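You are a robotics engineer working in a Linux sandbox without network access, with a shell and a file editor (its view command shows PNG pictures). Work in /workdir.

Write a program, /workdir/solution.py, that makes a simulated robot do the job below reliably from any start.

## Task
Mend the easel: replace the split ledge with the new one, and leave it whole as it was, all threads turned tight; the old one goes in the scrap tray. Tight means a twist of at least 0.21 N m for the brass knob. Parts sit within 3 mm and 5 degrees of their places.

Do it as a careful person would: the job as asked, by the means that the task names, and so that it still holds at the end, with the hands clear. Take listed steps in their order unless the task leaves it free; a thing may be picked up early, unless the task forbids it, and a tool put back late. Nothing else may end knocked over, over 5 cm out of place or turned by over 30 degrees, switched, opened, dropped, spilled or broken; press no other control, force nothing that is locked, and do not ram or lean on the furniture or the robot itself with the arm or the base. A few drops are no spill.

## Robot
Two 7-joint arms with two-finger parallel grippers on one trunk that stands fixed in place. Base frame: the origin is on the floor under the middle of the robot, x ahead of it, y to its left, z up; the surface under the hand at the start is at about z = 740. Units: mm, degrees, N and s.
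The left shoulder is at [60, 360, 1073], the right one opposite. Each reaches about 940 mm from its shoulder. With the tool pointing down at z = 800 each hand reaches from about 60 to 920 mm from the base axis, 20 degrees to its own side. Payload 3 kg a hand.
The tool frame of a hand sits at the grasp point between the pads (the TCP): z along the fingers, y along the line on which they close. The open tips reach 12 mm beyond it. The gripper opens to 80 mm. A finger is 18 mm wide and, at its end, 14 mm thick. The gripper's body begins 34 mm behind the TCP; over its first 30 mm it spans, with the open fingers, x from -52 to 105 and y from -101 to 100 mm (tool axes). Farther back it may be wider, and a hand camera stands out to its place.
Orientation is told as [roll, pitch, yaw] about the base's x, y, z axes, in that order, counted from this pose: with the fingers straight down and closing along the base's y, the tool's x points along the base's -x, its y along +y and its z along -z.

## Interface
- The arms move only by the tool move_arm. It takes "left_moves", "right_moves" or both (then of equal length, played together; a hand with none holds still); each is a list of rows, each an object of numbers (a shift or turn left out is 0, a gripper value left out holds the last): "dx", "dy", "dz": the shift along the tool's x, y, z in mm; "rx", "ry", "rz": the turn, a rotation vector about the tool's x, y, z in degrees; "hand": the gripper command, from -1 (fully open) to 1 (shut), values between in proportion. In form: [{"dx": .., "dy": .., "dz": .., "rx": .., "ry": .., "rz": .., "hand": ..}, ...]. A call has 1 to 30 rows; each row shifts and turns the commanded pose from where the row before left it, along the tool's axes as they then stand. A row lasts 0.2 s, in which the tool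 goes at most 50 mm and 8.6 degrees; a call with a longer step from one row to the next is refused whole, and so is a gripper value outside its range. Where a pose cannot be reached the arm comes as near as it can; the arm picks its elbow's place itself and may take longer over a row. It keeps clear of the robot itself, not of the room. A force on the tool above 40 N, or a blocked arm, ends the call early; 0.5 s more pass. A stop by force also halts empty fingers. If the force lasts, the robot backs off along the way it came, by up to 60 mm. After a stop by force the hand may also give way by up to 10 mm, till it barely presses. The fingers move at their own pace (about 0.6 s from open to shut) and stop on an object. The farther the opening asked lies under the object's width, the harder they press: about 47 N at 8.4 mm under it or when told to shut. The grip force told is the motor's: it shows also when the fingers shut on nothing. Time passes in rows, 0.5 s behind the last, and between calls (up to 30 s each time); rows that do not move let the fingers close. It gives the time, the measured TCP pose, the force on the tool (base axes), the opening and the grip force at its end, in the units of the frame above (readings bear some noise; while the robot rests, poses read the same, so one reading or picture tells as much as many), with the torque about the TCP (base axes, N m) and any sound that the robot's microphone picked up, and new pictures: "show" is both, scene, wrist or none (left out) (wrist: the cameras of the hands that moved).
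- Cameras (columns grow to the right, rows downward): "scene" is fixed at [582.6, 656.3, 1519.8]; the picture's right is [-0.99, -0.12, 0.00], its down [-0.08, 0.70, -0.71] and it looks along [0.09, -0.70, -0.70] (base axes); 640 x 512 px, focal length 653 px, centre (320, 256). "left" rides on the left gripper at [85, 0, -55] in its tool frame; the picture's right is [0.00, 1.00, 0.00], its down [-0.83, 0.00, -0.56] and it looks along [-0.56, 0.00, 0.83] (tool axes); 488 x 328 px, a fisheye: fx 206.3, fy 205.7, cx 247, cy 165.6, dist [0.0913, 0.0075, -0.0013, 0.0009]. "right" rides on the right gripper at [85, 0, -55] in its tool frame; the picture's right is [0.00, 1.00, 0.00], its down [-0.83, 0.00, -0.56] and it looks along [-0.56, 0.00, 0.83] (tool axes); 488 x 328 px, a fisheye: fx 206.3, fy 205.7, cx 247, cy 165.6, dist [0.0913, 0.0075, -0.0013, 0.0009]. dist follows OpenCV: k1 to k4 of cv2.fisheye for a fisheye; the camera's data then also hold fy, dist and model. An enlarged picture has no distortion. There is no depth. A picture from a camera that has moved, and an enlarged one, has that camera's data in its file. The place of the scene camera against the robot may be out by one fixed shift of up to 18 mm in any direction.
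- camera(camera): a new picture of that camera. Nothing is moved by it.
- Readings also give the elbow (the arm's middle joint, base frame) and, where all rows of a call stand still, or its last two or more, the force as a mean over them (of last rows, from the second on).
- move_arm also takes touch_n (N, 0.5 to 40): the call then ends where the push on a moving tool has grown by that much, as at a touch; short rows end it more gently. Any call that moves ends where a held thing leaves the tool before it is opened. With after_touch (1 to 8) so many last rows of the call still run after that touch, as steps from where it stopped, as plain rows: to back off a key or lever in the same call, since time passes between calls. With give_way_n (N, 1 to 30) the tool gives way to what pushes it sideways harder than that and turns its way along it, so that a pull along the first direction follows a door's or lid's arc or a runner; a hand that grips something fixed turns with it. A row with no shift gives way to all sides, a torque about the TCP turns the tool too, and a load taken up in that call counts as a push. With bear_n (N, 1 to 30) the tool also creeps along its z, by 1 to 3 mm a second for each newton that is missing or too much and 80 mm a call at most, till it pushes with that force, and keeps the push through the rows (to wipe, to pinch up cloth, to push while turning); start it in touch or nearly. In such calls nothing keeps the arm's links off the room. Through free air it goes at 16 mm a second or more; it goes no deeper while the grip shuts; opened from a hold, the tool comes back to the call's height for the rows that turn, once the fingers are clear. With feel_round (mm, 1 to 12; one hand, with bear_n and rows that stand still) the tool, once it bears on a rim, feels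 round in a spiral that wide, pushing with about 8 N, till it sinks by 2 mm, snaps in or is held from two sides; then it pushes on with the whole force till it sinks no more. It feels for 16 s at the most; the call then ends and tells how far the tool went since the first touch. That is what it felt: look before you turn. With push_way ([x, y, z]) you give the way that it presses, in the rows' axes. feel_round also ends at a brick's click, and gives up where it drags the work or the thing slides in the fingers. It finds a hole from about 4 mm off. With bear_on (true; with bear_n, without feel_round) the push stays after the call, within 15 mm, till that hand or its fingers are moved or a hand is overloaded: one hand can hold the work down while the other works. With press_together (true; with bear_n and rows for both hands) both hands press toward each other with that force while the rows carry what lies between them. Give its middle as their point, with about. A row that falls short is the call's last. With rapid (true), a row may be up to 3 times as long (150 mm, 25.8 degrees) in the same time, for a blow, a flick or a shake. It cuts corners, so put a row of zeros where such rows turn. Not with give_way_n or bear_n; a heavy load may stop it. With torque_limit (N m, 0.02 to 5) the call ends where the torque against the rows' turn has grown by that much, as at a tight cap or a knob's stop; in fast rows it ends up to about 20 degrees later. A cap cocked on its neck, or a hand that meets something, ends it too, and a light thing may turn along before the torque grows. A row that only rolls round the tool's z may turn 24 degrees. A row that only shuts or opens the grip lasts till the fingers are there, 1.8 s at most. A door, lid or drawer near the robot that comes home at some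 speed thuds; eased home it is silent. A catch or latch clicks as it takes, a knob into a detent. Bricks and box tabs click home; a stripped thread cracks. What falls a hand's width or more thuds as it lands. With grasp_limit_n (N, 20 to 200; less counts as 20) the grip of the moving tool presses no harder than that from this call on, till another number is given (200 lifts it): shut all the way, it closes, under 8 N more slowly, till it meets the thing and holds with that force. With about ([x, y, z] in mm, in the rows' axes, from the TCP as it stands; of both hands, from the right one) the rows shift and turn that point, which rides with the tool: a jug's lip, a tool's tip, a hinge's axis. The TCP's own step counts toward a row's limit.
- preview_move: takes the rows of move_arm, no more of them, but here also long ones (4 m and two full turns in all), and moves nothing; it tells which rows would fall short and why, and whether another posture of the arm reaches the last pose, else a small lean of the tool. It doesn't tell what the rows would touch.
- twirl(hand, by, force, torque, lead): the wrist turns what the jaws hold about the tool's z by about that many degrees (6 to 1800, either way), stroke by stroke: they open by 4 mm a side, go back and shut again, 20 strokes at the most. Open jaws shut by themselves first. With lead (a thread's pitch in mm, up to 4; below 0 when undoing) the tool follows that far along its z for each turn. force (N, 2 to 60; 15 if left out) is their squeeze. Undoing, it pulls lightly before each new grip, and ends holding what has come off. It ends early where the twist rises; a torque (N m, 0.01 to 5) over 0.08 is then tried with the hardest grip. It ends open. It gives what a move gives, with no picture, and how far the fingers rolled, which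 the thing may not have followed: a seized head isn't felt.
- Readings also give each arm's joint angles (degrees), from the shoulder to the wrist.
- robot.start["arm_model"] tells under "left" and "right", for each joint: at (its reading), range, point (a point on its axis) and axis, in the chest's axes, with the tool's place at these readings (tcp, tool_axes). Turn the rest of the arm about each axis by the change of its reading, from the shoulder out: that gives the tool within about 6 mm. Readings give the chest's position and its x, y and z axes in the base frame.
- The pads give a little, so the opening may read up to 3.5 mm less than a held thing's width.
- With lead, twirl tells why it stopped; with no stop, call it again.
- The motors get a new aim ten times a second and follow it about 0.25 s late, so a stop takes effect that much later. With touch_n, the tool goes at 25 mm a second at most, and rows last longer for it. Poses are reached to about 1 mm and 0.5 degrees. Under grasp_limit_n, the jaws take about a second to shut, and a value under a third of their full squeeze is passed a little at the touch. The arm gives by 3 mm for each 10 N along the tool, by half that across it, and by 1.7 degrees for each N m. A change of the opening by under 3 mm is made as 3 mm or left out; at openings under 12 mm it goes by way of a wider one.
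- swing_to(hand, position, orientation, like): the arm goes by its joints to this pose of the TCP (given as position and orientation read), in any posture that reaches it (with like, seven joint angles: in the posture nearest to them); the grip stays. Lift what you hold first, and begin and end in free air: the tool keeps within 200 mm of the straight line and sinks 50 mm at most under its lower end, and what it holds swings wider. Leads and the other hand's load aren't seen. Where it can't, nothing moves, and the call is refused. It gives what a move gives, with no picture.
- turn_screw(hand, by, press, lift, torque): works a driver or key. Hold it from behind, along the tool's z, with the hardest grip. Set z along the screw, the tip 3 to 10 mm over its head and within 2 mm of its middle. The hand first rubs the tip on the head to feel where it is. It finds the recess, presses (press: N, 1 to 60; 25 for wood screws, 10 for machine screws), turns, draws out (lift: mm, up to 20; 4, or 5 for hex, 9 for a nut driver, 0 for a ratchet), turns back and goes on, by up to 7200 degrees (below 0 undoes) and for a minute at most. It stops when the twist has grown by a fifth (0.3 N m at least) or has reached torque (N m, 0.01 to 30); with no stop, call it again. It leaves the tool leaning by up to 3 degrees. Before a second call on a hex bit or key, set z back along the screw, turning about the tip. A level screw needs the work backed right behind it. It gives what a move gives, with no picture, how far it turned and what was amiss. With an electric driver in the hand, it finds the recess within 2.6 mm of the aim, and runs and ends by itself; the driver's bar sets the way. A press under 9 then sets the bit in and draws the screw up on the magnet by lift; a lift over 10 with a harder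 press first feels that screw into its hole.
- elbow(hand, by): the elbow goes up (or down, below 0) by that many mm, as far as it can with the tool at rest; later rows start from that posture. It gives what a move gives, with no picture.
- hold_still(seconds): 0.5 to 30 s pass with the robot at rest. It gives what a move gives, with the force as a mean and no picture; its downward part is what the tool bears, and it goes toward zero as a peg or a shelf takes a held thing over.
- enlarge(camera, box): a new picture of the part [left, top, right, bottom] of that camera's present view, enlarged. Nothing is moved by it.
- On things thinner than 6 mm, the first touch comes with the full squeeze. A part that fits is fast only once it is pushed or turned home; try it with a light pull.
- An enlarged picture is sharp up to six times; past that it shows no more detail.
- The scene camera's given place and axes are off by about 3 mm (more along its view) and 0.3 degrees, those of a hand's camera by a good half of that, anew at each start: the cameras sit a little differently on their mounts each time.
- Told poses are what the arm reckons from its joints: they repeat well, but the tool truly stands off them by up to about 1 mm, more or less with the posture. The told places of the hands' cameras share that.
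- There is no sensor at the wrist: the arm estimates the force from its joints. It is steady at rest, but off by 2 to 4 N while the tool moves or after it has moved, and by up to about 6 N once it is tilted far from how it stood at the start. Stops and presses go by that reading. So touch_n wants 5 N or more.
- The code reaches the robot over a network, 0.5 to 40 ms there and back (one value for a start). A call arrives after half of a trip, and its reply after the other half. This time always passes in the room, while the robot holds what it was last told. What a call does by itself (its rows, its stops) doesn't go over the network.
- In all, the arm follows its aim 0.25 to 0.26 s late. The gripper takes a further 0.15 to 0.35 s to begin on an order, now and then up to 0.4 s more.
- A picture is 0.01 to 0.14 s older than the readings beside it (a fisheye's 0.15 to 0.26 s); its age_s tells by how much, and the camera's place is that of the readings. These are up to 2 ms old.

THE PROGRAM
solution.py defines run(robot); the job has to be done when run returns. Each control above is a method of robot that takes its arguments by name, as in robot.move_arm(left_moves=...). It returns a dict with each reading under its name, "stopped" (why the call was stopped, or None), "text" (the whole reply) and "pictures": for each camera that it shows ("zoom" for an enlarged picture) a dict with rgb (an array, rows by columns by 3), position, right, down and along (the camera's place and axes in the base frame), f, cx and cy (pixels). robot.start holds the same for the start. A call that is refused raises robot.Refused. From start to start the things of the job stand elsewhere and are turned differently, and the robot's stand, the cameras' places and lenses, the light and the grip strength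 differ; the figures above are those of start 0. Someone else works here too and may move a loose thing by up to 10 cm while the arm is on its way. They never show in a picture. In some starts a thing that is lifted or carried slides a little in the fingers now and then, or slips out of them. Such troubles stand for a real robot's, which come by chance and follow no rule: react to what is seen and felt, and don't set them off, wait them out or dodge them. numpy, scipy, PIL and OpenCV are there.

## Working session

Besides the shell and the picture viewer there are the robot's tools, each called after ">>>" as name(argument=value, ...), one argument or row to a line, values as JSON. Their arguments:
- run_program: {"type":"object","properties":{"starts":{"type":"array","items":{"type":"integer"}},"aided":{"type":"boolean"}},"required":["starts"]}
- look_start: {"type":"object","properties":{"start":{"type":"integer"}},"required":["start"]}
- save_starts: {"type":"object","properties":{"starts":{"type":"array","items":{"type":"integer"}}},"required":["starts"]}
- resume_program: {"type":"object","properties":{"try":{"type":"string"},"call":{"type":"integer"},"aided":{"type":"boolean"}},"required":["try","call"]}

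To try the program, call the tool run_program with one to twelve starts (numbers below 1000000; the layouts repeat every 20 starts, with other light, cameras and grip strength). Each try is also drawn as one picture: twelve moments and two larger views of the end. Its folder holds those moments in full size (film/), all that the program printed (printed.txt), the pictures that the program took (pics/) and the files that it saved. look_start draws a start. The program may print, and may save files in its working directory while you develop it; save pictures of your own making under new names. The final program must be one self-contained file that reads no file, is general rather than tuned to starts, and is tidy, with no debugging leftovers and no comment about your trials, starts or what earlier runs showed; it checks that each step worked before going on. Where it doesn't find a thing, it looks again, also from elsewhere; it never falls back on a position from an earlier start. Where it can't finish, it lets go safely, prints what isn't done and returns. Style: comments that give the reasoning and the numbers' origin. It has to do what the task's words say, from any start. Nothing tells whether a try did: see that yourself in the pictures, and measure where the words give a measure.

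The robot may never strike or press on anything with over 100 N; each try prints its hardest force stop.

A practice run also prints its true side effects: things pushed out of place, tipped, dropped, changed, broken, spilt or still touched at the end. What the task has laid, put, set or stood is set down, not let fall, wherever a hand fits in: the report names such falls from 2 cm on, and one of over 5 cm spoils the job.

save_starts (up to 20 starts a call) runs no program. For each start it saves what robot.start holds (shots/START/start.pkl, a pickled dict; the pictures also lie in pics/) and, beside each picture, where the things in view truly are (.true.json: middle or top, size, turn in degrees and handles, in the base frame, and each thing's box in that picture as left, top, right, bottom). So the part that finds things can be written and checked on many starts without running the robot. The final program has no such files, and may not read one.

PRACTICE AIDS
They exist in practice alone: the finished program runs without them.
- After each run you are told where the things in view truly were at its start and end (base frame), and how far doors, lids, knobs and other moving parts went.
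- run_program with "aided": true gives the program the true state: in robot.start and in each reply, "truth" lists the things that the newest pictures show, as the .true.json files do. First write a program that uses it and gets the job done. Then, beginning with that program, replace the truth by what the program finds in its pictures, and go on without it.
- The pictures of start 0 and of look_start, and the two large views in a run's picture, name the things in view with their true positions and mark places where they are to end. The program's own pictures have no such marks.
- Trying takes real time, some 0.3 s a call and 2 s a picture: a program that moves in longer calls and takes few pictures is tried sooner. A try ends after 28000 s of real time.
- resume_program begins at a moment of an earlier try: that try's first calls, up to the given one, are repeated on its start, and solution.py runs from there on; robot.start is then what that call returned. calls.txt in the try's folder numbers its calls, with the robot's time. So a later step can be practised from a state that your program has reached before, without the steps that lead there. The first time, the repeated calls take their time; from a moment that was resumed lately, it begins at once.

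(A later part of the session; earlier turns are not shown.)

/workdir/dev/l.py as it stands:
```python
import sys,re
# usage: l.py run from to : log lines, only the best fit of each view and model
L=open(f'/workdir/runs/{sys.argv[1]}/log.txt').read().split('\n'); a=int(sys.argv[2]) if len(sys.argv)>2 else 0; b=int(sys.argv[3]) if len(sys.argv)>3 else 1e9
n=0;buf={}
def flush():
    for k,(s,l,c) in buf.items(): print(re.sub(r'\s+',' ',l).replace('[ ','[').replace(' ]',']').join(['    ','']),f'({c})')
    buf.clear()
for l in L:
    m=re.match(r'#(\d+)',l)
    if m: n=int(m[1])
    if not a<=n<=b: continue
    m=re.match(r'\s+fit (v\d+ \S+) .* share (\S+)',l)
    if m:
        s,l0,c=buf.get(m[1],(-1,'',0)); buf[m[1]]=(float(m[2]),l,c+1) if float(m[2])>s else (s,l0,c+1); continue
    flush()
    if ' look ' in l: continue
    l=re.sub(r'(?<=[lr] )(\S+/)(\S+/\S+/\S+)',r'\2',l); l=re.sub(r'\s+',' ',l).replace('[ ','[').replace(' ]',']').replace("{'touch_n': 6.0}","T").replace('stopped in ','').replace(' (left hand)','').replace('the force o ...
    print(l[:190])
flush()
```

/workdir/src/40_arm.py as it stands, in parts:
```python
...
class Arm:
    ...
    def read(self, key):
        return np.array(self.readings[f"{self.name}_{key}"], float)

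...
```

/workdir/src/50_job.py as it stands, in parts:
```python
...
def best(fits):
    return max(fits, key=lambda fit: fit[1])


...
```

View /workdir/runs/021_start10/film.png

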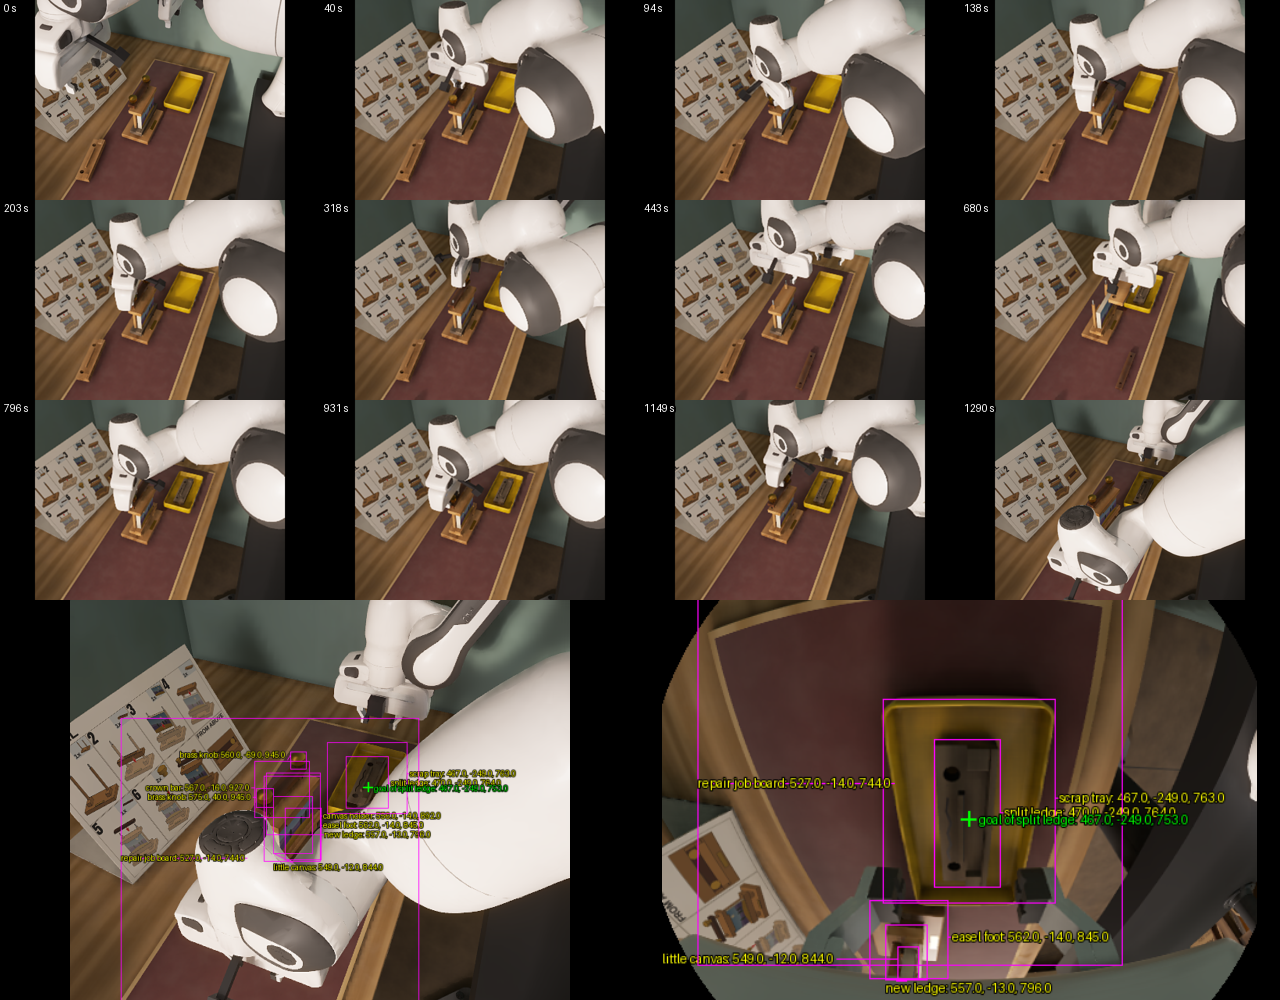

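```bash
cd /workdir && for r in 2 15 10 18; do echo "--- $r"; grep -n '!!' runs/021_start$r/log.txt | cut -c1-150; done; around(){ n=$(grep -B200 -m$2 '!!' runs/$1/log.txt | grep -o '^#[0-9]*' | tail -1 | tr -d '#'); python3 dev/l.py $1 $((n-$3)) $((n+$4)); }; echo; around 021_start2 1 9 6; echo; around 021_start15 1 14 1
```

```text
--- 2
1032:!! screw_on Setback('the right knob was no longer where it had been seen')
--- 15
802:!! put_on Setback('the canvas holder stopped +33 mm from the height of its seat')
891:!! screw_on Setback('the left knob slipped out of the fingers')
--- 10
1173:!! tighten Setback('the left arm stopped: stopped in row 3 (left hand): the held thing left the tool; the commanded pose is now the measured one'
1175:!! screw_on Setback('the left arm stopped: stopped in row 3 (left hand): the held thing left the tool; the commanded pose is now the measured one
--- 18
754:!! put_on Setback('the new ledge sat badly in the fingers')

#627 1017s l screw_on/set_fingers [576.4 91.5 951.6] [0. 0. -86.] F[-1. 0.4 0.4] Tz 0.15 w45.8 g0.1 q7 -59 
#628 1018s l withdraw/rise/move [576.3 91.7 989.1] [0. 0. -86.] F[-1.5 -1.8 0.5] Tz 0.04 w45.8 g0.0 q7 -59 
== screw_on right knob
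#629 1022s l go/travel/move [503.4 414.8 988.8] [-0.1 -0.1 -90.1] F[-0.5 -1.4 -0.1] Tz 0.15 w45.8 g0.0 q7 -93 
#630 1024s l go/travel/move [503.5 413.6 837.7] [-0.1 -0.1 -90.2] F[-1.4 -0.4 2.1] Tz 0.18 w45.8 g0.1 q7 -104 
     fit v631 KNOB [501.74 414.85 748.74] [-0.3 -0. -0.] share 0.98 moved [-1.32 0.73 -0.72] (3)
#632 1024s l pick/reach_round/set_fingers [503.6 413.6 837.9] [-0.1 -0.1 -90.2] F[-1.3 -0.5 2.1] Tz 0.19 w45.8 g0.1 q7 -104 
#633 1026s l go/travel/move [501.9 415.2 811.7] [-0.1 -0.1 -89.7] F[-1.5 -0.7 1.2] Tz 0.12 w45.8 g0.0 q7 -108 
#634 1028s l reach_round/feel_to/move T [501.5 414.7 775.4] [-0.1 -0.1 -90.2] F[-1. -2.2 1.5] Tz 0.27 w45.8 g0.1 q7 -112 
#635 1030s l reach_round/feel_to/move T [501.8 415.1 768.] [0.1 -0.6 -90.2] F[-0.6 -0.1 0.5] Tz 0.22 w45.8 g0.1 q7 -113 
     fit v636 KNOB [494.31 424.02 751.05] [-0.3 0.01 -4.] share 0.08 moved [0.34 -0.09 0.] (5)
!! screw_on Setback('the right knob was no longer where it had been seen')
#637 1032s l withdraw/rise/move [501.6 414.8 811.6] [0.1 -0.6 -90.2] F[-1. 0. -0.5] Tz 0.12 w45.8 g0.1 q7 -108 
== screw_on right knob
#638 1032s l go/travel/move [501.8 414.9 837.8] [0.3 0.1 -89.7] F[-0.9 -0.1 -0.6] Tz 0.08 w45.8 g0.1 q7 -103 
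     fit v639 KNOB [501.74 414.85 748.74] [-0.3 -0. -0.] share 0.00 moved [0. 0. 0.] (5)
#640 1035s l go/travel/move [502.4 365.2 1048.5] [-0.3 -0.1 -90.1] F[-2.2 -0.1 0.6] Tz 0.14 w45.8 g0.0 q7 -85 
     fit v641 KNOB [441.06 418. 749.2] [0. 0. -0.5] share 0.83 moved [-0.68 -0.85 0.] (10)
#642 1038s l go/travel/move [441.8 419.6 841.7] [0.1 0. -90.2] F[-0.8 -1.3 1.7] Tz 0.09 w45.8 g0.0 q7 -102 

     fit v404 HOLDER [432.13 364.57 751.4] [0.2 8.96 -0.04] share 0.94 moved [-0.11 -0.28 -0.73] (3)
#405 710s l pick/reach_round/move T [423.6 364.8 770.5] [-9.1 0.1 -90.1] F[-0.3 0.6 0.6] Tz 0.17 w65.6 g0.1 q7 -101 
#406 711s l pick/clasp/set_fingers [423.6 364.8 770.3] [-9.1 0.1 -90.1] F[-0.3 0.7 0.7] Tz 0.13 w47.3 g37.1 q7 -101 
#407 713s l withdraw/rise/move [423.3 364.8 820.6] [-9.1 0.1 -90.1] F[-0.3 0.3 -2.1] Tz 0.02 w47.3 g37.0 q7 -94 
#408 714s l go/travel/move [423.2 364.3 933.8] [-9.1 0.1 -90.1] F[0. -0.6 -1.1] Tz -0.04 w47.3 g36.6 q7 -85 
#409 717s l go/travel/move [483.6 30.7 988.2] [0.2 -0.1 -90.5] F[-1.1 1.7 -1.1] Tz 0.09 w47.3 g37.0 q7 -52 
     fit v410 EASEL [574.79 33.8 749.4] [0. 0. 0.78] share 0.36 moved [-0.32 -0.43 0.] (3)
     fit v410 RODS [573.98 34.18 749.4] [0. 0. 1.39] share 0.37 moved [-0.82 0.39 0.] (1)
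== see_load left
     fit v411 HOLDER [494.61 30.26 970.43] [-0.41 -0.2 -0.5] share 0.78 moved [-0.05 -0.03 -0.47] (1)
 in hand [-0.22 -0.05 0.81] [-0. -0.31 0.]
#412 724s l go/travel/move [563.2 34.6 981.8] [-0.3 0.3 -88.8] F[-0.3 1.8 -0.6] Tz 0.24 w46.9 g36.0 q7 -57 
#413 726s l put_on/feel_to/move T [563.4 34.1 965.6] [0.1 0.6 -88.3] F[1.9 0.4 1.5] Tz 0.33 w46.9 g36.5 q7 -56 
#414 730s l put_on/feel_to/move T [563. 33.4 940.5] [0.1 -0.2 -88.8] F[-0.3 0.7 1.2] Tz 0.12 w46.9 g36.0 q7 -57 STOP row 18: touch; the commanded pose now l 
#415 731s l put_on/feel_to/move T [562.8 34.8 940.6] [0. 0.2 -88.4] F[0.3 0.7 1.] Tz 0.16 w46.9 g36.0 q7 -56 STOP row 4: touch; the commanded pose now li 
#416 732s l put_on/feel_to/move T [563. 34.8 940.4] [0.1 0.2 -88.6] F[0.3 0.9 -0.6] Tz 0.24 w46.9 g36.8 q7 -56 STOP row 4: touch; the commanded pose now li 
#417 734s l put_on/feel_to/move T [562.8 33.4 940.4] [-0.4 0.5 -88.6] F[-0.5 1.8 0.4] Tz 0.09 w46.9 g36.1 q7 -56 STOP row 4: touch; the commanded pose now li 
#418 736s l draw_off/feel_to/move T [562.5 33.4 973.4] [0. 0.8 -88.6] F[-0.5 -0.1 -1.9] Tz -0.18 w46.9 g35.9 q7 -56 
!! put_on Setback('the canvas holder stopped +33 mm from the height of its seat')
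#419 737s l withdraw/rise/move [562.3 33.4 981.] [-0.1 0.8 -88.6] F[-0.2 -1.3 -1.8] Tz -0.14 w46.9 g35.7 q7 -56 
== put_on canvas holder
```

```bash
cd /workdir && python3 dev/l.py 021_start15 420 436; echo ...; python3 dev/l.py 021_start15 462 490 | cut -c1-170; cd dev; K=1.0 python3 f.py 2 021_start15 410 421
```

```text
#420 738s l go/travel/move [484.9 32.1 989.1] [-0.1 0.3 -88.6] F[0.1 0.6 -0.5] Tz -0.02 w46.9 g35.8 q7 -51 
     fit v421 EASEL [573.27 33.8 749.4] [0. 0. -0.44] share 0.47 moved [-0.71 -0.38 0.] (3)
     fit v421 RODS [572.71 34. 749.4] [0. 0. 0.07] share 0.52 moved [-0.56 0.2 0.] (1)
== see_load left
     fit v422 HOLDER [496.07 31.4 968.52] [-1.49 0.08 1.4] share 0.79 moved [0.25 -0.74 -2.76] (1)
 in hand [-0.54 0.18 3.57] [-0. -1.79 0.]
#423 744s l go/travel/move [561. 34.2 984.3] [0.1 1.5 -90.1] F[-1.7 0.6 -0.6] Tz -0.05 w46.9 g35.7 q7 -56 
#424 746s l put_on/feel_to/move T [561.6 34.2 968.3] [-0.2 1.8 -90.1] F[-0.4 -0.1 0.7] Tz 0.08 w46.9 g36.0 q7 -56 
#425 750s l put_on/feel_to/move T [561.9 34.5 936.3] [0.2 1.8 -89.7] F[-0.6 0.4 0.9] Tz 0.06 w46.9 g36.1 q7 -56 
#426 752s l put_on/feel_to/move T [561.6 34.1 915.4] [0.2 1.8 -89.7] F[-0.8 0.2 -0.2] Tz 0.12 w46.9 g35.6 q7 -56 
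#427 754s l put_on/feel_to/move T [561.8 33.7 909.5] [-0.1 1.6 -90.2] F[-0.5 0.6 1.1] Tz 0.21 w46.9 g35.9 q7 -56 STOP row 8: touch; the commanded pose now li 
#428 756s l put_on/feel_to/move T [561.9 34.1 909.5] [-0.2 1.6 -90.2] F[-0.3 0.2 0.5] Tz 0.18 w46.9 g36.1 q7 -56 STOP row 5: touch; the commanded pose now li 
#429 757s l put_on/let_go/set_fingers [561.8 34.1 909.4] [-0.2 1.6 -90.2] F[-0.6 0.2 0.2] Tz 0.24 w66.0 g0.1 q7 -56 
#430 758s l withdraw/rise/move [562.6 34.8 937.7] [-0.2 1.6 -90.2] F[-1.1 1. 0.3] Tz -0.2 w66.0 g0.1 q7 -56 
== is_seated left canvas holder
#431 760s l go/travel/move [542.5 32.5 1014.7] [0. 0.3 -90.2] F[1.1 -0.4 -2.] Tz 0.05 w66.0 g0.1 q7 -56 
     fit v432 EASEL [572.85 33.92 749.4] [0. 0. 0.11] share 0.43 moved [0.14 -0.08 0.] (3)
     fit v432 HOLDER [573.61 33.83 889.4] [0. 0. -0.25] share 0.68 moved [0.76 -0.09 0.] (1)
== put_on crown bar
#433 767s l go/travel/move [411.2 194.1 974.8] [0.1 -0.5 -89.7] F[1.3 0.3 -0.7] Tz 0.25 w66.0 g0.0 q7 -63 
#434 769s l go/travel/move [412.3 194.8 832.6] [-0.1 0.3 -90.3] F[-0.7 0.2 0.4] Tz 0.22 w66.0 g0.2 q7 -65 
     fit v435 CROWN [412.35 194. 748.86] [-0.21 0.22 0.04] share 0.89 moved [-0.13 -0.48 -0.12] (3)
#436 770s l pick/reach_round/set_fingers [412.2 194.9 832.7] [-0.1 0.3 -90.2] F[-0.7 0.2 0.4] Tz 0.23 w42.0 g0.1 q7 -65 
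...
#462 816s l reach_round/feel_to/move T [582.6 415. 775.4] [-0.3 0.2 -89.6] F[-0.7 -0.4 1.5] Tz 0.08 w46.1 g0.1 q7 -106 
#463 818s l reach_round/feel_to/move T [582.5 414. 767.9] [-0.3 0.2 -90.1] F[0.1 0.4 0.5] Tz 0.08 w46.1 g0.2 q7 -107 
     fit v464 KNOB [582.5 414.21 749.1] [0.1 0.3 0.] share 0.95 moved [0.02 2.22 1.99] (3)
#465 820s l pick/clasp/set_fingers [582.5 413.9 767.9] [-0.3 0.2 -90.2] F[-0.2 0.2 0.4] Tz 0.07 w27.0 g37.1 q7 -107 
#466 821s l withdraw/rise/move [582.3 414.3 818.] [-0.3 0.2 -90.2] F[-0.1 0.9 -1.5] Tz 0.02 w27.0 g37.1 q7 -104 
#467 823s l go/travel/move [583. 415. 978.1] [-0.3 0.2 -90.1] F[0.2 -0.9 -0.9] Tz 0.17 w0.0 g28.6 q7 -97 STOP row 6: the held thing left the tool; the commanded pose is n
!! screw_on Setback('the left knob slipped out of the fingers')
#468 824s l back_off/set_fingers [583. 414.9 978.2] [-0.3 0.2 -90.1] F[0.2 -0.9 -0.8] Tz 0.17 w18.0 g0.0 q7 -97 
== screw_on left knob
#469 826s l go/travel/move [583.1 365. 1049.6] [0.2 -0.1 -90.1] F[-0.3 1.4 -0.7] Tz 0.23 w18.0 g0.1 q7 -90 
     fit v470 KNOB [584.28 415.67 749.4] [0. 0. -0.6] share 0.98 moved [1.38 0.28 0.] (10)
#471 829s l go/travel/move [583.7 415.6 837.9] [-0.1 -0.1 -90.7] F[0. 0.2 -0.2] Tz -0.02 w18.0 g0.0 q7 -103 
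     fit v472 KNOB [583.51 414.73 748.38] [0. 0. -0.6] share 0.99 moved [-0.79 -0.91 -0.6] (3)
#473 830s l go/travel/move [582.9 415. 838.1] [-0.1 -0.1 -90.6] F[0.2 0.4 -0.3] Tz -0.01 w18.0 g0.1 q7 -103 
     fit v474 KNOB [583.64 414.94 748.72] [0. 0. -0.6] share 0.99 moved [0.13 0.21 0.35] (3)
#475 832s l pick/reach_round/set_fingers [582.9 415.1 837.7] [-0.3 0.1 -90.6] F[-0.4 -0.4 -0.7] Tz 0.09 w46.1 g0.1 q7 -103 
#476 832s l go/travel/move [584.1 414.5 810.9] [0.3 0.1 -90.6] F[-1.3 0. 1.1] Tz 0.15 w46.1 g0.0 q7 -104 
#477 835s l reach_round/feel_to/move T [583.4 415.1 776.1] [-0.1 -0.2 -90.6] F[-0.5 1. 2.3] Tz 0.19 w46.1 g0.0 q7 -105 
#478 837s l reach_round/feel_to/move T [583.8 414.9 768.] [0. 0.2 -90.6] F[-0.5 0.6 1.7] Tz 0.26 w46.1 g0.1 q7 -106 
     fit v479 KNOB [583.41 414.98 748.94] [0. 0. -0.6] share 0.94 moved [-0.24 0.04 0.22] (3)
#480 838s l pick/clasp/set_fingers [583.6 414.8 767.8] [0. 0.2 -90.6] F[-0.8 0.5 1.7] Tz 0.25 w26.9 g36.8 q7 -106 
#481 840s l withdraw/rise/move [583.1 415.1 818.1] [0. 0.2 -90.6] F[-0.3 1.1 -1.2] Tz 0.22 w26.9 g36.5 q7 -104 
#482 842s l go/travel/move [583.9 415.1 982.5] [0. 0.2 -90.6] F[-0.7 0.5 -0.4] Tz 0.15 w26.9 g37.3 q7 -97 
#483 844s l go/travel/move [574.3 89.5 983.4] [-0.1 -0.2 -90.6] F[-0.8 0.7 -0.1] Tz 0.19 w26.9 g36.8 q7 -63 
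     fit v484 EASEL [573.25 33.84 749.4] [0. 0. 0.39] share 0.53 moved [0.07 -0.42 0.] (3)
     fit v484 RODS [572.73 34.01 749.4] [0. 0. -0.05] share 0.80 moved [-0.52 0.17 0.] (1)
== see_load left
     fit v485 KNOB [574.35 86.98 965.31] [-0.2 0.1 -0.6] share 0.86 moved [0.08 -2.63 0.77] (1)
 in hand [-2.45 0.11 -0.9] [0. 0. -0.]
#486 850s l screw_on/start_thread/move [572.3 91.5 965.9] [0.2 0.2 -90.1] F[0.3 -0.4 1.2] Tz 0.38 w26.9 g37.6 q7 -62 
#487 853s l start_thread/feel_to/move T [572.5 91.8 957.4] [-0.1 -0.1 -89.6] F[0.7 -0.1 1.3] Tz 0.37 w26.9 g36.4 q7 -62 STOP row 8: touch; the commanded pose now li 
#488 854s l start_thread/feel_to/move T [572.6 91.8 957.4] [-0.1 -0.1 -90.] F[0.3 0. 1.7] Tz 0.37 w26.9 g36.9 q7 -62 STOP row 4: touch; the commanded pose now li 
#489 856s l screw_on/start_thread {'about': [-2.45355019247161, 0.10557782037381003, 18.097004213331388]} [574.7 90.8 957.1] [-0.1 -0.2 -154.1] F[-5.5 2.1 3.1] Tz 0.01 w2
#490 858s l screw_on/start_thread/set_fingers [574.4 90.8 957.1] [-0.1 -0.2 -154.] F[-1.6 0. 0.5] Tz 0.07 w45.7 g0.0 q7 -124 
(488, 976, 3)
```

View /workdir/dev/m.png

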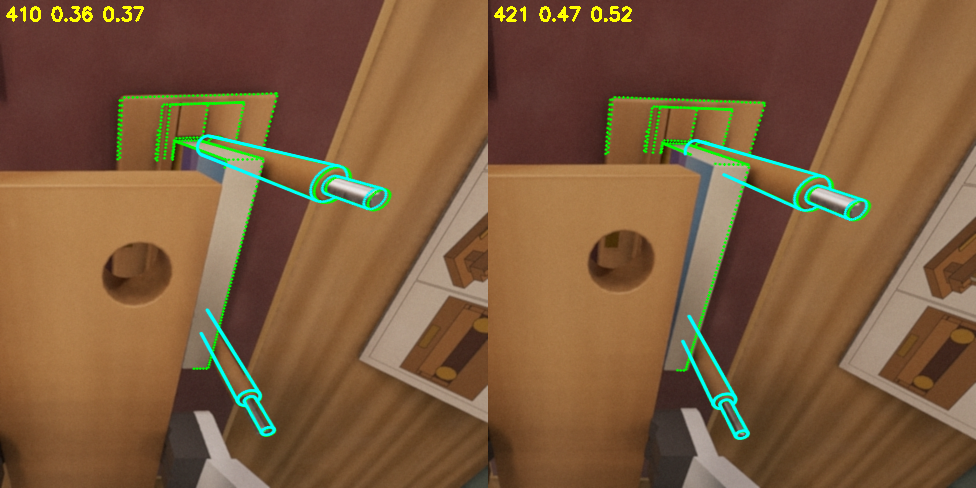

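```bash
cd /workdir && around(){ n=$(grep -B200 -m$2 '!!' runs/$1/log.txt | grep -o '^#[0-9]*' | tail -1 | tr -d '#'); python3 dev/l.py $1 $((n-$3)) $((n+$4)); }; around 021_start10 1 22 8 | cut -c1-160; echo; around 021_start18 1 22 14 | cut -c1-160
```

```text
#741 1188s l screw_on/begin_stroke/set_fingers [572.5 -71.2 950.9] [0.2 0. 178.1] F[0. -0.2 -0.4] Tz 0.05 w45.6 g0.0 q7 -134 
#742 1191s l screw_on/begin_stroke/roll [573.5 -69.8 951.6] [0. 0. -3.4] F[0. -0.5 -1.] Tz -0.04 w45.6 g0.0 q7 34 
     fit v743 KNOB [570.88 -70.49 933.16] [0. 0. 87.6] share 0.90 moved [-3.08 1.64 -0.18] (3)
#744 1192s l screw_on/begin_stroke [572.6 -70.1 952.7] [0. 0. -3.4] F[0.1 -0.5 -1.1] Tz -0.07 w45.6 g0.1 q7 34 
== tighten left right knob
#745 1194s l screw_on/tighten/step [572.5 -70.1 952.7] [0. 0. -5.3] F[0.5 0.2 -1.3] Tz -0.03 w45.6 g0.1 q7 32 
#746 1195s l screw_on/tighten/step [572.5 -70.2 952.7] [0. 0. -7.2] F[0.3 0. -1.5] Tz -0.08 w45.6 g0.0 q7 31 
#747 1196s l screw_on/tighten/step [572.4 -70.3 952.7] [0. 0. -9.3] F[0.6 0.6 -1.6] Tz -0.09 w45.6 g0.0 q7 29 
#748 1197s l screw_on/tighten/step [572.3 -70.3 952.7] [0. 0. -11.6] F[1. -0.1 -1.3] Tz -0.06 w45.6 g0.1 q7 27 
#749 1198s l screw_on/tighten/step [572.3 -70.4 952.7] [0. 0. -13.3] F[0.7 0.1 -1.1] Tz -0.03 w45.6 g0.0 q7 25 
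#750 1199s l screw_on/tighten/step [572.3 -70.4 952.7] [0. 0. -15.1] F[1.3 0.2 -1.5] Tz 0.02 w45.6 g0.1 q7 23 
#751 1201s l tighten/clasp/set_fingers [571.7 -71.8 952.7] [0. 0. -15.2] F[2. -3.8 -1.6] Tz 0.0 w27.0 g41.0 q7 23 
#752 1202s l screw_on/tighten [571.7 -71.9 952.6] [0. 0. -15.2] F[1. -2.8 -0.6] Tz -0.01 w27.0 g41.3 q7 23 
#753 1203s l screw_on/tighten/step [571.2 -71.9 952.5] [0. 0. -21.7] F[0. -5.1 0.2] Tz 0.32 w26.7 g40.9 q7 17 
#754 1204s l screw_on/tighten/step [571.7 -72.4 952.5] [0. 0. -28.8] F[0.3 -6.1 -0.4] Tz 0.29 w26.7 g40.9 q7 11 
#755 1205s l screw_on/tighten/step [570.8 -72.6 952.3] [-0.2 -0.1 -35.9] F[-1.8 -5.8 0.8] Tz 0.29 w27.0 g41.0 q7 4 
#756 1206s l screw_on/tighten/step [570. -72.8 952.6] [-0.2 -0.2 -42.8] F[-3.2 -4.7 2.1] Tz 0.45 w26.7 g40.9 q7 -2 
#757 1207s l screw_on/tighten/step [570.4 -73.4 952.6] [-0.3 0. -50.1] F[-3.5 -5.6 1.3] Tz 0.26 w27.0 g41.0 q7 -10 
#758 1208s l screw_on/tighten/step [569.3 -73.7 952.8] [-0.5 -0.2 -56.9] F[-4.7 -6.8 1.2] Tz 0.34 w27.0 g41.0 q7 -16 
#759 1209s l screw_on/tighten/step [569. -74.5 953.2] [-0.3 -0.2 -63.9] F[-5.2 -7.6 3.] Tz 0.3 w27.0 g41.6 q7 -22 
#760 1210s l screw_on/tighten/step [569. -75.3 954.1] [-0.3 -0.3 -71.] F[-4.1 -7.7 4.2] Tz 0.33 w26.7 g41.2 q7 -29 
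#761 1212s l screw_on/tighten/step [569.2 -75.6 955.2] [0. -0.2 -78.3] F[-4.9 -10. 5.1] Tz 0.14 w26.1 g40.9 q7 -36 
#762 1213s l screw_on/tighten/step [569.9 -76. 956.7] [-0.1 -0.4 -85.3] F[-4. -10.2 7.9] Tz 0.02 w24.0 g40.9 q7 -42 
#763 1214s l screw_on/tighten/step [569.6 -77.8 956.4] [0.2 -0.6 -92.8] F[2.4 -3.6 -0.5] Tz -0.09 w0.0 g31.2 q7 -49 STOP row 3: the held thing left the tool; th
!! tighten Setback('the left arm stopped: row 3: the held thing left the tool; the commanded pose is now the measured one')
 twist [0.36 0.33 0.33 0.49 0.3 0.39 0.34 0.38 0.19 0.07]
!! screw_on Setback('the left arm stopped: row 3: the held thing left the tool; the commanded pose is now the measured one')
#764 1216s l back_off/set_fingers [568.9 -80.8 956.6] [0.2 -0.7 -92.9] F[2.8 -4.7 0.3] Tz -0.07 w17.7 g0.1 q7 -49 
#765 1217s l withdraw/rise/move [570.2 -75.8 989.4] [0.2 -0.6 -92.8] F[1.4 -0.7 -0.2] Tz -0.19 w18.0 g0.0 q7 -50 
== screw_on right knob
#766 1218s l go/travel/move [574.7 -66.2 1004.5] [-0.1 0.2 -91.] F[-0.1 0.2 -0.3] Tz 0.03 w18.0 g0.1 q7 -49 
     fit v767 EASEL [568.8 -14.51 749.3] [0. 0. -7.27] share 0.67 moved [0.22 -0.28 0.] (3)
#768 1222s l screw_on/reach_round/set_fingers [574.7 -66.2 1004.3] [-0.2 0.2 -91.] F[-0.2 0.3 -0.2] Tz 0.04 w45.9 g0.1 q7 -49 
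#769 1224s l go/travel/move [561.9 -69.4 989.2] [0. -0.2 -97.3] F[0.9 -0.8 0.4] Tz 0.15 w45.9 g0.0 q7 -54 
#770 1226s l reach_round/feel_to/move T [562.4 -68.8 960.2] [0. -0.2 -97.3] F[0.2 0. 0.2] Tz 0.15 w45.9 g0.1 q7 -54 
#771 1228s l reach_round/feel_to/move T [561.9 -69.2 952.7] [0.2 0.5 -97.3] F[1. -0.7 -0.6] Tz 0.25 w45.9 g0.0 q7 -53 

#348 604s r go/travel/move [523.3 -316. 888.9] [0.3 -0.3 90.4] F[0.7 1.2 -0.9] Tz -0.15 w48.2 g0.1 q7 -86 
== put_on new ledge
#349 607s l go/travel/move [600.5 183.2 847.4] [0.1 0.3 -20.3] F[0.3 1.2 0.] Tz 0.14 w33.7 g0.0 q7 -4 
     fit v350 LEDGE [615.14 199.33 750.4] [0.12 0.62 69.7] share 0.55 moved [0.3 -0.23 -0.37] (5)
#351 610s l pick/reach_round/set_fingers [600.5 183.4 847.5] [0.1 0.2 -20.4] F[0.4 1.2 0.1] Tz 0.13 w47.5 g0.1 q7 -4 
#352 611s l go/travel/move [600.7 183.8 812.7] [-0.4 0.4 -19.9] F[1.2 0.7 1.7] Tz -0.03 w47.5 g0.2 q7 -4 
#353 614s l reach_round/feel_to/move T [601.3 183.1 785.3] [-0.4 0.4 -20.4] F[1.2 -0.4 1.1] Tz 0.11 w47.5 g0.1 q7 -5 
#354 615s l reach_round/feel_to/move T [600.8 183.5 777.6] [-0.4 0.4 -20.4] F[0.6 -0.2 1.5] Tz 0.19 w47.5 g0.1 q7 -5 
     fit v355 LEDGE [615.39 199.25 749.83] [0.12 0.62 69.87] share 0.60 moved [0.25 -0.08 -0.57] (5)
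#356 618s l pick/reach_round/move T [600.8 183.5 777.7] [-0.4 0.4 -20.4] F[0.5 -0.1 1.5] Tz 0.2 w47.5 g0.1 q7 -5 
#357 620s l pick/clasp/set_fingers [601.7 183.2 776.9] [-0.4 0.4 -20.4] F[0.5 0.1 0.5] Tz 0.07 w29.3 g39.3 q7 -5 
#358 622s l withdraw/rise/move [601. 183.5 827.5] [-0.4 0.4 -20.4] F[0.5 0.6 -1.2] Tz -0.06 w29.3 g39.7 q7 -5 
#359 624s l go/travel/move [601.1 183.4 991.2] [-0.4 0.4 -20.4] F[-0.9 0.3 -1.9] Tz 0.05 w29.3 g38.7 q7 -3 
#360 626s l go/travel/move [535.9 -19.9 992.6] [0.1 -0.1 -88.5] F[1.8 1.2 -0.6] Tz 0.02 w29.3 g38.8 q7 -48 
     fit v361 EASEL [625.39 -18.06 749.7] [0. 0. 1.97] share 0.60 moved [0.46 0.21 0.] (3)
     fit v361 RODS [625.32 -18.03 749.7] [0. 0. 2.02] share 0.58 moved [-0.07 0.03 0.] (1)
== see_load left
     fit v362 LEDGE [557.09 -26.34 965.57] [-0.49 -0.11 1.5] share 0.49 moved [0.95 0.61 -0.21] (37)
 in hand [0.47 0. -0.12] [0. 0. 0.]
== park left
#363 663s l go/travel/move [621.2 264. 969.1] [0.1 0. -179.7] F[0.3 -0.8 -0.1] Tz 0.02 w29.3 g38.8 q7 -169 
#364 665s l go/travel/move [621.1 264.6 826.6] [0.1 0.1 179.7] F[0.2 -0.9 0.] Tz 0.01 w29.3 g38.9 q7 -168 
== see_load left
     fit v365 LEDGE [616.52 243.61 798.19] [0.72 -0.88 -90.3] share 0.49 moved [2.99 -0.97 3.45] (37)
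 in hand [0.47 0. -0.12] [0. 0. 0.]
#366 669s l set_down/feel_to/move T [620.9 264.3 784.5] [-0.2 -0.3 -179.9] F[0.8 0. 2.9] Tz -0.07 w29.3 g39.1 q7 -166 
#367 671s l set_down/feel_to/move T [621.1 264.1 777.] [-0.1 0.3 -179.9] F[-0.9 0.7 1.4] Tz 0.05 w29.3 g39.2 q7 -166 STOP row 8: touch; the commanded pose now l
#368 673s l set_down/feel_to/move T [620.8 264.5 777.1] [0.2 0.2 -179.9] F[-0.2 0.4 1.6] Tz 0.06 w29.3 g38.9 q7 -167 STOP row 4: touch; the commanded pose now l
#369 674s l set_down/let_go/set_fingers [620.7 264.5 777.1] [0.2 0.2 -179.9] F[0. 0.2 1.4] Tz 0.04 w48.2 g0.0 q7 -167 
#370 675s l withdraw/rise/move [621.4 264.7 812.] [0.2 0.2 -179.9] F[0.3 0.3 -1.3] Tz -0.13 w48.2 g0.1 q7 -167 
!! put_on Setback('the new ledge sat badly in the fingers')
== put_on new ledge
#371 676s l go/travel/move [620.7 263.9 846.6] [-0.1 -0.2 179.6] F[0.5 0.4 0.8] Tz -0.07 w48.2 g0.0 q7 -167 
     fit v372 LEDGE [616.79 243.21 751.03] [0.63 0.03 -89.7] share 0.74 moved [1.54 0.3 2.53] (3)
#373 677s l pick/reach_round/set_fingers [620.7 263.9 846.5] [-0.1 -0.2 179.6] F[0.4 0.3 0.7] Tz -0.09 w48.2 g0.1 q7 -167 
#374 678s l go/travel/move [624.7 263.4 812.6] [-0.5 0.1 -179.4] F[0.3 -0.9 0.7] Tz 0.03 w48.2 g0.1 q7 -165 
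#375 680s l reach_round/feel_to/move T [625. 262.8 786.1] [-0.2 0.5 -179.9] F[0.3 0.4 0.8] Tz 0.09 w48.2 g0.1 q7 -165 
#376 682s l reach_round/feel_to/move T [624.6 262.7 778.4] [-0.9 0.4 -179.4] F[2.4 0.4 1.7] Tz 0.18 w48.2 g0.0 q7 -164 
     fit v377 LEDGE [616.58 243.25 750.] [0.69 0.08 -89.66] share 0.62 moved [-0.21 0.01 -1.04] (5)
#378 686s l pick/reach_round/move T [623.8 263.5 777.3] [-0.2 0.5 -179.9] F[1.6 -0.3 1.5] Tz 0.07 w48.2 g0.0 q7 -165 
#379 687s l pick/clasp/set_fingers [623.8 263.7 777.3] [-0.3 0.5 -179.9] F[1.3 0.3 1.8] Tz 0.12 w29.2 g38.9 q7 -165 
#380 689s l withdraw/rise/move [623.8 263.6 827.1] [-0.2 0.5 -179.9] F[1.3 0.8 0.1] Tz 0.11 w29.2 g38.6 q7 -167 
#381 690s l go/travel/move [624. 263.3 969.7] [-0.2 0.5 -179.9] F[-0.2 0.8 -1.6] Tz 0.0 w29.2 g39.0 q7 -168 
#382 694s l go/travel/move [535.8 -21.3 990.6] [0.1 0. -88.1] F[-0.8 0.6 -1.] Tz 0.04 w29.2 g39.3 q7 -47 
     fit v383 EASEL [625.62 -16.63 749.7] [0. 0. 2.54] share 0.62 moved [0.3 1.4 0.] (3)
     fit v383 RODS [625.74 -16.69 749.7] [0. 0. 2.49] share 0.61 moved [0.12 -0.06 0.] (1)
== see_load left
     fit v384 LEDGE [557.37 -30.62 963.23] [-0.46 -0.11 1.9] share 0.53 moved [1.08 3.53 4.67] (37)
 in hand [-1.81 1.2 0.47] [-0. -0.46 0.]
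```

```bash
cd /workdir/dev; K=1.0 python3 f.py 3 021_start18 362 384 355 ; cd ..; python3 - <<'EOF'
import re,glob,collections,numpy as np,json
print(open('/workdir/shots/1/pics/000_scene.true.json').read()[:700] if glob.glob('/workdir/shots/1/pics/000_scene.true.json') else glob.glob('/workdir/shots/1/*'))
D=collections.defaultdict(lambda: collections.defaultdict(list))
for r in sorted(glob.glob('/workdir/runs/021_start*'))+sorted(glob.glob('/workdir/runs/016_start*')):
    ctx={};best={}
    for l in open(r+'/log.txt'):
        m=re.match(r'#(\d+) look \S+ \[.*\] (\S+)',l)
        if m:
            w=m[2]; ctx[m[1]]=next((k for k in ('see_load','see_between','is_seated','line_up','calibrate','hunt','see_easel','find_tray','find') if k in w),w)
        m=re.match(r'\s+fit v(\d+) (\S+) .* share (\S+)',l)
        if m and m[1] in ctx: best[m[1],m[2]]=max(best.get((m[1],m[2]),0),float(m[3]))
    for (v,n),s in best.items(): D[ctx[v],n][r[-11:]].append(s)
for k in sorted(D):
    print(k,' '.join(f'{min(v):.2f}' for v in D[k].values()))
EOF
```

```text
(488, 1464, 3)
{"time_s": 0.0, "things": [{"name": "new ledge", "centre": [662.0, 224.0, 760.0], "size": [160.0, 48.0, 22.0], "yaw": -8.0, "tilt": 0, "foot_top_z": [749.0, 771.0], "box": [92, 405, 208, 483]}, {"name": "little canvas", "centre": [653.0, 35.0, 844.0], "size": [120.0, 16.0, 90.0], "yaw": -90.0, "tilt": 0, "foot_top_z": [799.0, 889.0], "box": [214, 290, 274, 369]}, {"name": "canvas holder", "centre": [661.0, 35.0, 892.0], "size": [144.0, 48.0, 21.0], "yaw": -90.0, "tilt": 0, "foot_top_z": [882.0, 903.0], "box": [193, 274, 282, 314]}, {"name": "crown bar", "centre": [672.0, 35.0, 927.0], "size": [144.0, 24.0, 12.0], "yaw": -90.0, "tilt": 0, "foot_top_z": [921.0, 933.0], "box": [192, 255, 269, 2
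('calibrate', 'EASEL') 0.60 0.69 0.60 0.55 0.61 0.63 0.57 0.60 0.59 0.52 0.67 0.54
('find', 'KNOB') 0.99
('find', 'LEDGE') 0.72 0.82 0.68 0.61 0.70 0.63 0.71 0.78 0.62 0.71 0.77 0.68
('find_tray', 'TRAY') 0.36 0.34 0.33 0.29 0.37 0.41 0.53 0.39 0.52 0.61 0.52
('hunt', 'EASEL') 0.82
('hunt', 'KNOB') 0.98
('hunt', 'LEDGE') 0.50 0.64 0.55 0.55 0.60 0.57 0.59 0.57 0.58 0.55 0.56 0.66
('hunt', 'TRAY') 0.40 0.41 0.37 0.42 0.43 0.43 0.54 0.55 0.57 0.74 0.63
('is_seated', 'CANVAS') 0.88 0.74 0.72 0.77 0.74 0.75 0.68 0.71 0.67 0.72 0.65
('is_seated', 'CROWN') 0.71 0.93 0.79 0.68 0.83 0.81 0.88 0.82 0.70 0.87 0.86
('is_seated', 'EASEL') 0.45 0.47 0.40 0.43 0.44 0.46 0.53 0.66 0.41 0.49 0.47
('is_seated', 'HOLDER') 0.86 0.96 0.68 0.56 0.64 0.74 0.85 0.79 0.67 0.59 0.55
('is_seated', 'LEDGE') 0.74 0.79 0.73 0.68 0.83 0.71 0.65 0.82 0.78 0.65 0.77
('line_up', 'CANVAS') 0.94 0.99 0.95 0.93 0.98 0.98 0.97 0.98 0.92 0.97 0.92
('line_up', 'CROWN') 0.84 0.96 0.89 0.81 0.94 0.92 0.93 0.97 0.81 0.93 0.92
('line_up', 'EASEL') 0.41 0.55 0.35 0.43 0.39 0.42 0.52 0.56 0.37 0.48 0.38
('line_up', 'HOLDER') 0.87 0.97 0.88 0.87 0.94 0.93 0.94 0.95 0.88 0.94 0.93
('line_up', 'KNOB') 0.98 0.95 0.98 0.98 0.99 0.00 0.96 0.96 0.98 0.99 0.99
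('line_up', 'LEDGE') 0.61 0.85 0.63 0.55 0.75 0.65 0.75 0.82 0.70 0.75 0.70
('line_up', 'RODS') 0.36 0.46 0.37 0.38 0.42 0.38 0.53 0.47 0.34 0.47 0.33
('see_between', 'CANVAS') 0.93 0.92 0.89 0.90 0.94 0.93 0.93 0.98 0.99 0.93 0.93 0.92
('see_between', 'CROWN') 0.94 0.90 0.78 0.76 0.91 0.88 0.86 0.94 0.89 0.72 0.92 0.84
('see_between', 'HOLDER') 0.86 0.88 0.76 0.90 0.90 0.90 0.88 0.92 0.94 0.87 0.95 0.87
('see_between', 'KNOB') 0.87 0.85 0.81 0.71 0.87 0.08 0.87 0.86 0.86 0.73 0.83 0.80
('see_between', 'LEDGE') 0.61 0.73 0.60 0.60 0.52 0.67 0.64 0.80 0.75 0.64 0.72 0.53
('see_easel', 'EASEL') 0.56 0.61 0.48 0.44 0.64 0.49 0.48 0.56 0.58 0.39 0.28 0.53
('see_load', 'CANVAS') 0.89 0.96 0.89 0.80 0.95 0.93 0.99 0.98 0.98 0.92 0.99 0.96
('see_load', 'CROWN') 0.82 0.89 0.78 0.76 0.79 0.76 0.78 0.91 0.86 0.72 0.82 0.79
('see_load', 'HOLDER') 0.74 0.78 0.78 0.72 0.87 0.70 0.84 0.92 0.90 0.71 0.93 0.81
('see_load', 'KNOB') 0.85 0.86 0.81 0.79 0.83 0.85 0.86 0.86 0.91 0.75 0.85 0.79
('see_load', 'LEDGE') 0.64 0.68 0.58 0.49 0.50 0.59 0.57 0.61 0.56 0.54 0.48
```

View /workdir/dev/m.png

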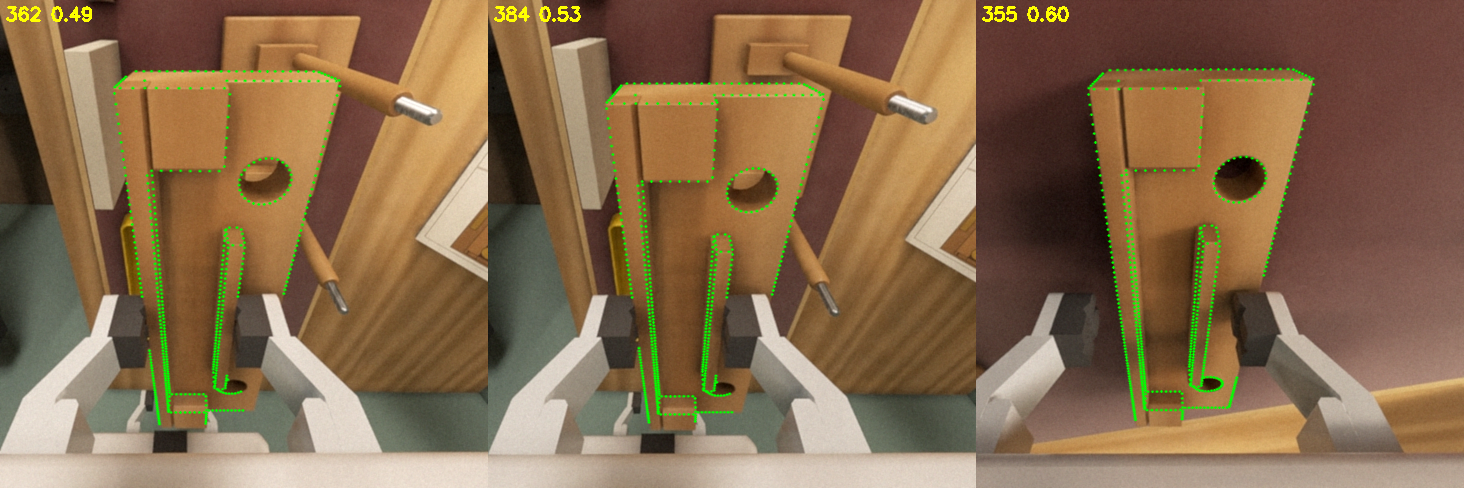

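```bash
cd /workdir; for s in 18 1; do python3 dev/l.py 021_start$s | grep "TRAY" | cut -c1-140; done; cd dev; K=0.9 python3 f.py 3 $(for s in 18 1; do echo 021_start$s $(python3 l.py 021_start$s | grep TRAY | grep -o 'v[0-9]*' | tr -d v | grep . | uniq | tail -3); done)
```

```text
     fit v21 TRAY [521.47 -251.89 749.7] [0. 0. -0.31] share 0.42 moved [-2.05 1.79 0.] (10)
     fit v22 TRAY [518.3 -252.1 749.7] [0. 0. 0.08] share 0.29 moved [0.24 0.71 0.] (3)
     fit v23 TRAY [518.31 -252.05 749.7] [0. 0. 0.11] share 0.30 moved [-0.09 -0.19 0.] (3)
     fit v25 TRAY [517.83 -250.57 749.7] [0. 0. -0.31] share 0.49 moved [0.31 1.1 0.] (10)
     fit v26 TRAY [518.15 -250.11 749.7] [0. 0. 0.12] share 0.32 moved [0.12 0.37 0.] (3)
     fit v27 TRAY [518.73 -251.4 749.7] [0. 0. -0.12] share 0.32 moved [-0.37 0.4 0.] (3)
     fit v29 TRAY [518.5 -254.8 749.7] [0. 0. 0.3] share 0.62 moved [-1.02 0.88 0.] (10)
     fit v30 TRAY [518.03 -250.51 749.7] [0. 0. 0.08] share 0.42 moved [-0.4 -0.72 0.] (3)
     fit v338 TRAY [517.37 -250.71 749.7] [0. 0. -0.15] share 0.65 moved [-0.66 -0.2 0.] (1)
     fit v21 TRAY [569.72 -199.47 749.1] [0. 0. -0.41] share 0.40 moved [-1.67 0.15 0.] (10)
     fit v22 TRAY [566.18 -202.24 749.1] [0. 0. -0.06] share 0.38 moved [0.43 -0.79 0.] (3)
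     fit v23 TRAY [566.13 -198.43 749.1] [0. 0. -0.12] share 0.36 moved [-0.69 -0.03 0.] (3)
     fit v25 TRAY [565.04 -201.7 749.1] [0. 0. -1.67] share 0.45 moved [-0.35 1.92 0.] (10)
     fit v26 TRAY [562.27 -198.2 749.1] [0. 0. -0.28] share 0.37 moved [-0.64 -0.19 0.] (3)
     fit v27 TRAY [566.23 -198.25 749.1] [0. 0. -0.1] share 0.37 moved [-0.49 -0.24 0.] (3)
     fit v29 TRAY [566.24 -201.5 749.1] [0. 0. -0.03] share 0.62 moved [0.85 0.12 0.] (10)
     fit v30 TRAY [565.51 -201.98 749.1] [0. 0. -0.31] share 0.59 moved [-0.77 -0.47 0.] (3)
     fit v331 TRAY [565.91 -198.35 749.1] [0. 0. 0.23] share 0.63 moved [-0.6 -0.37 0.] (3)
(878, 1317, 3)
```

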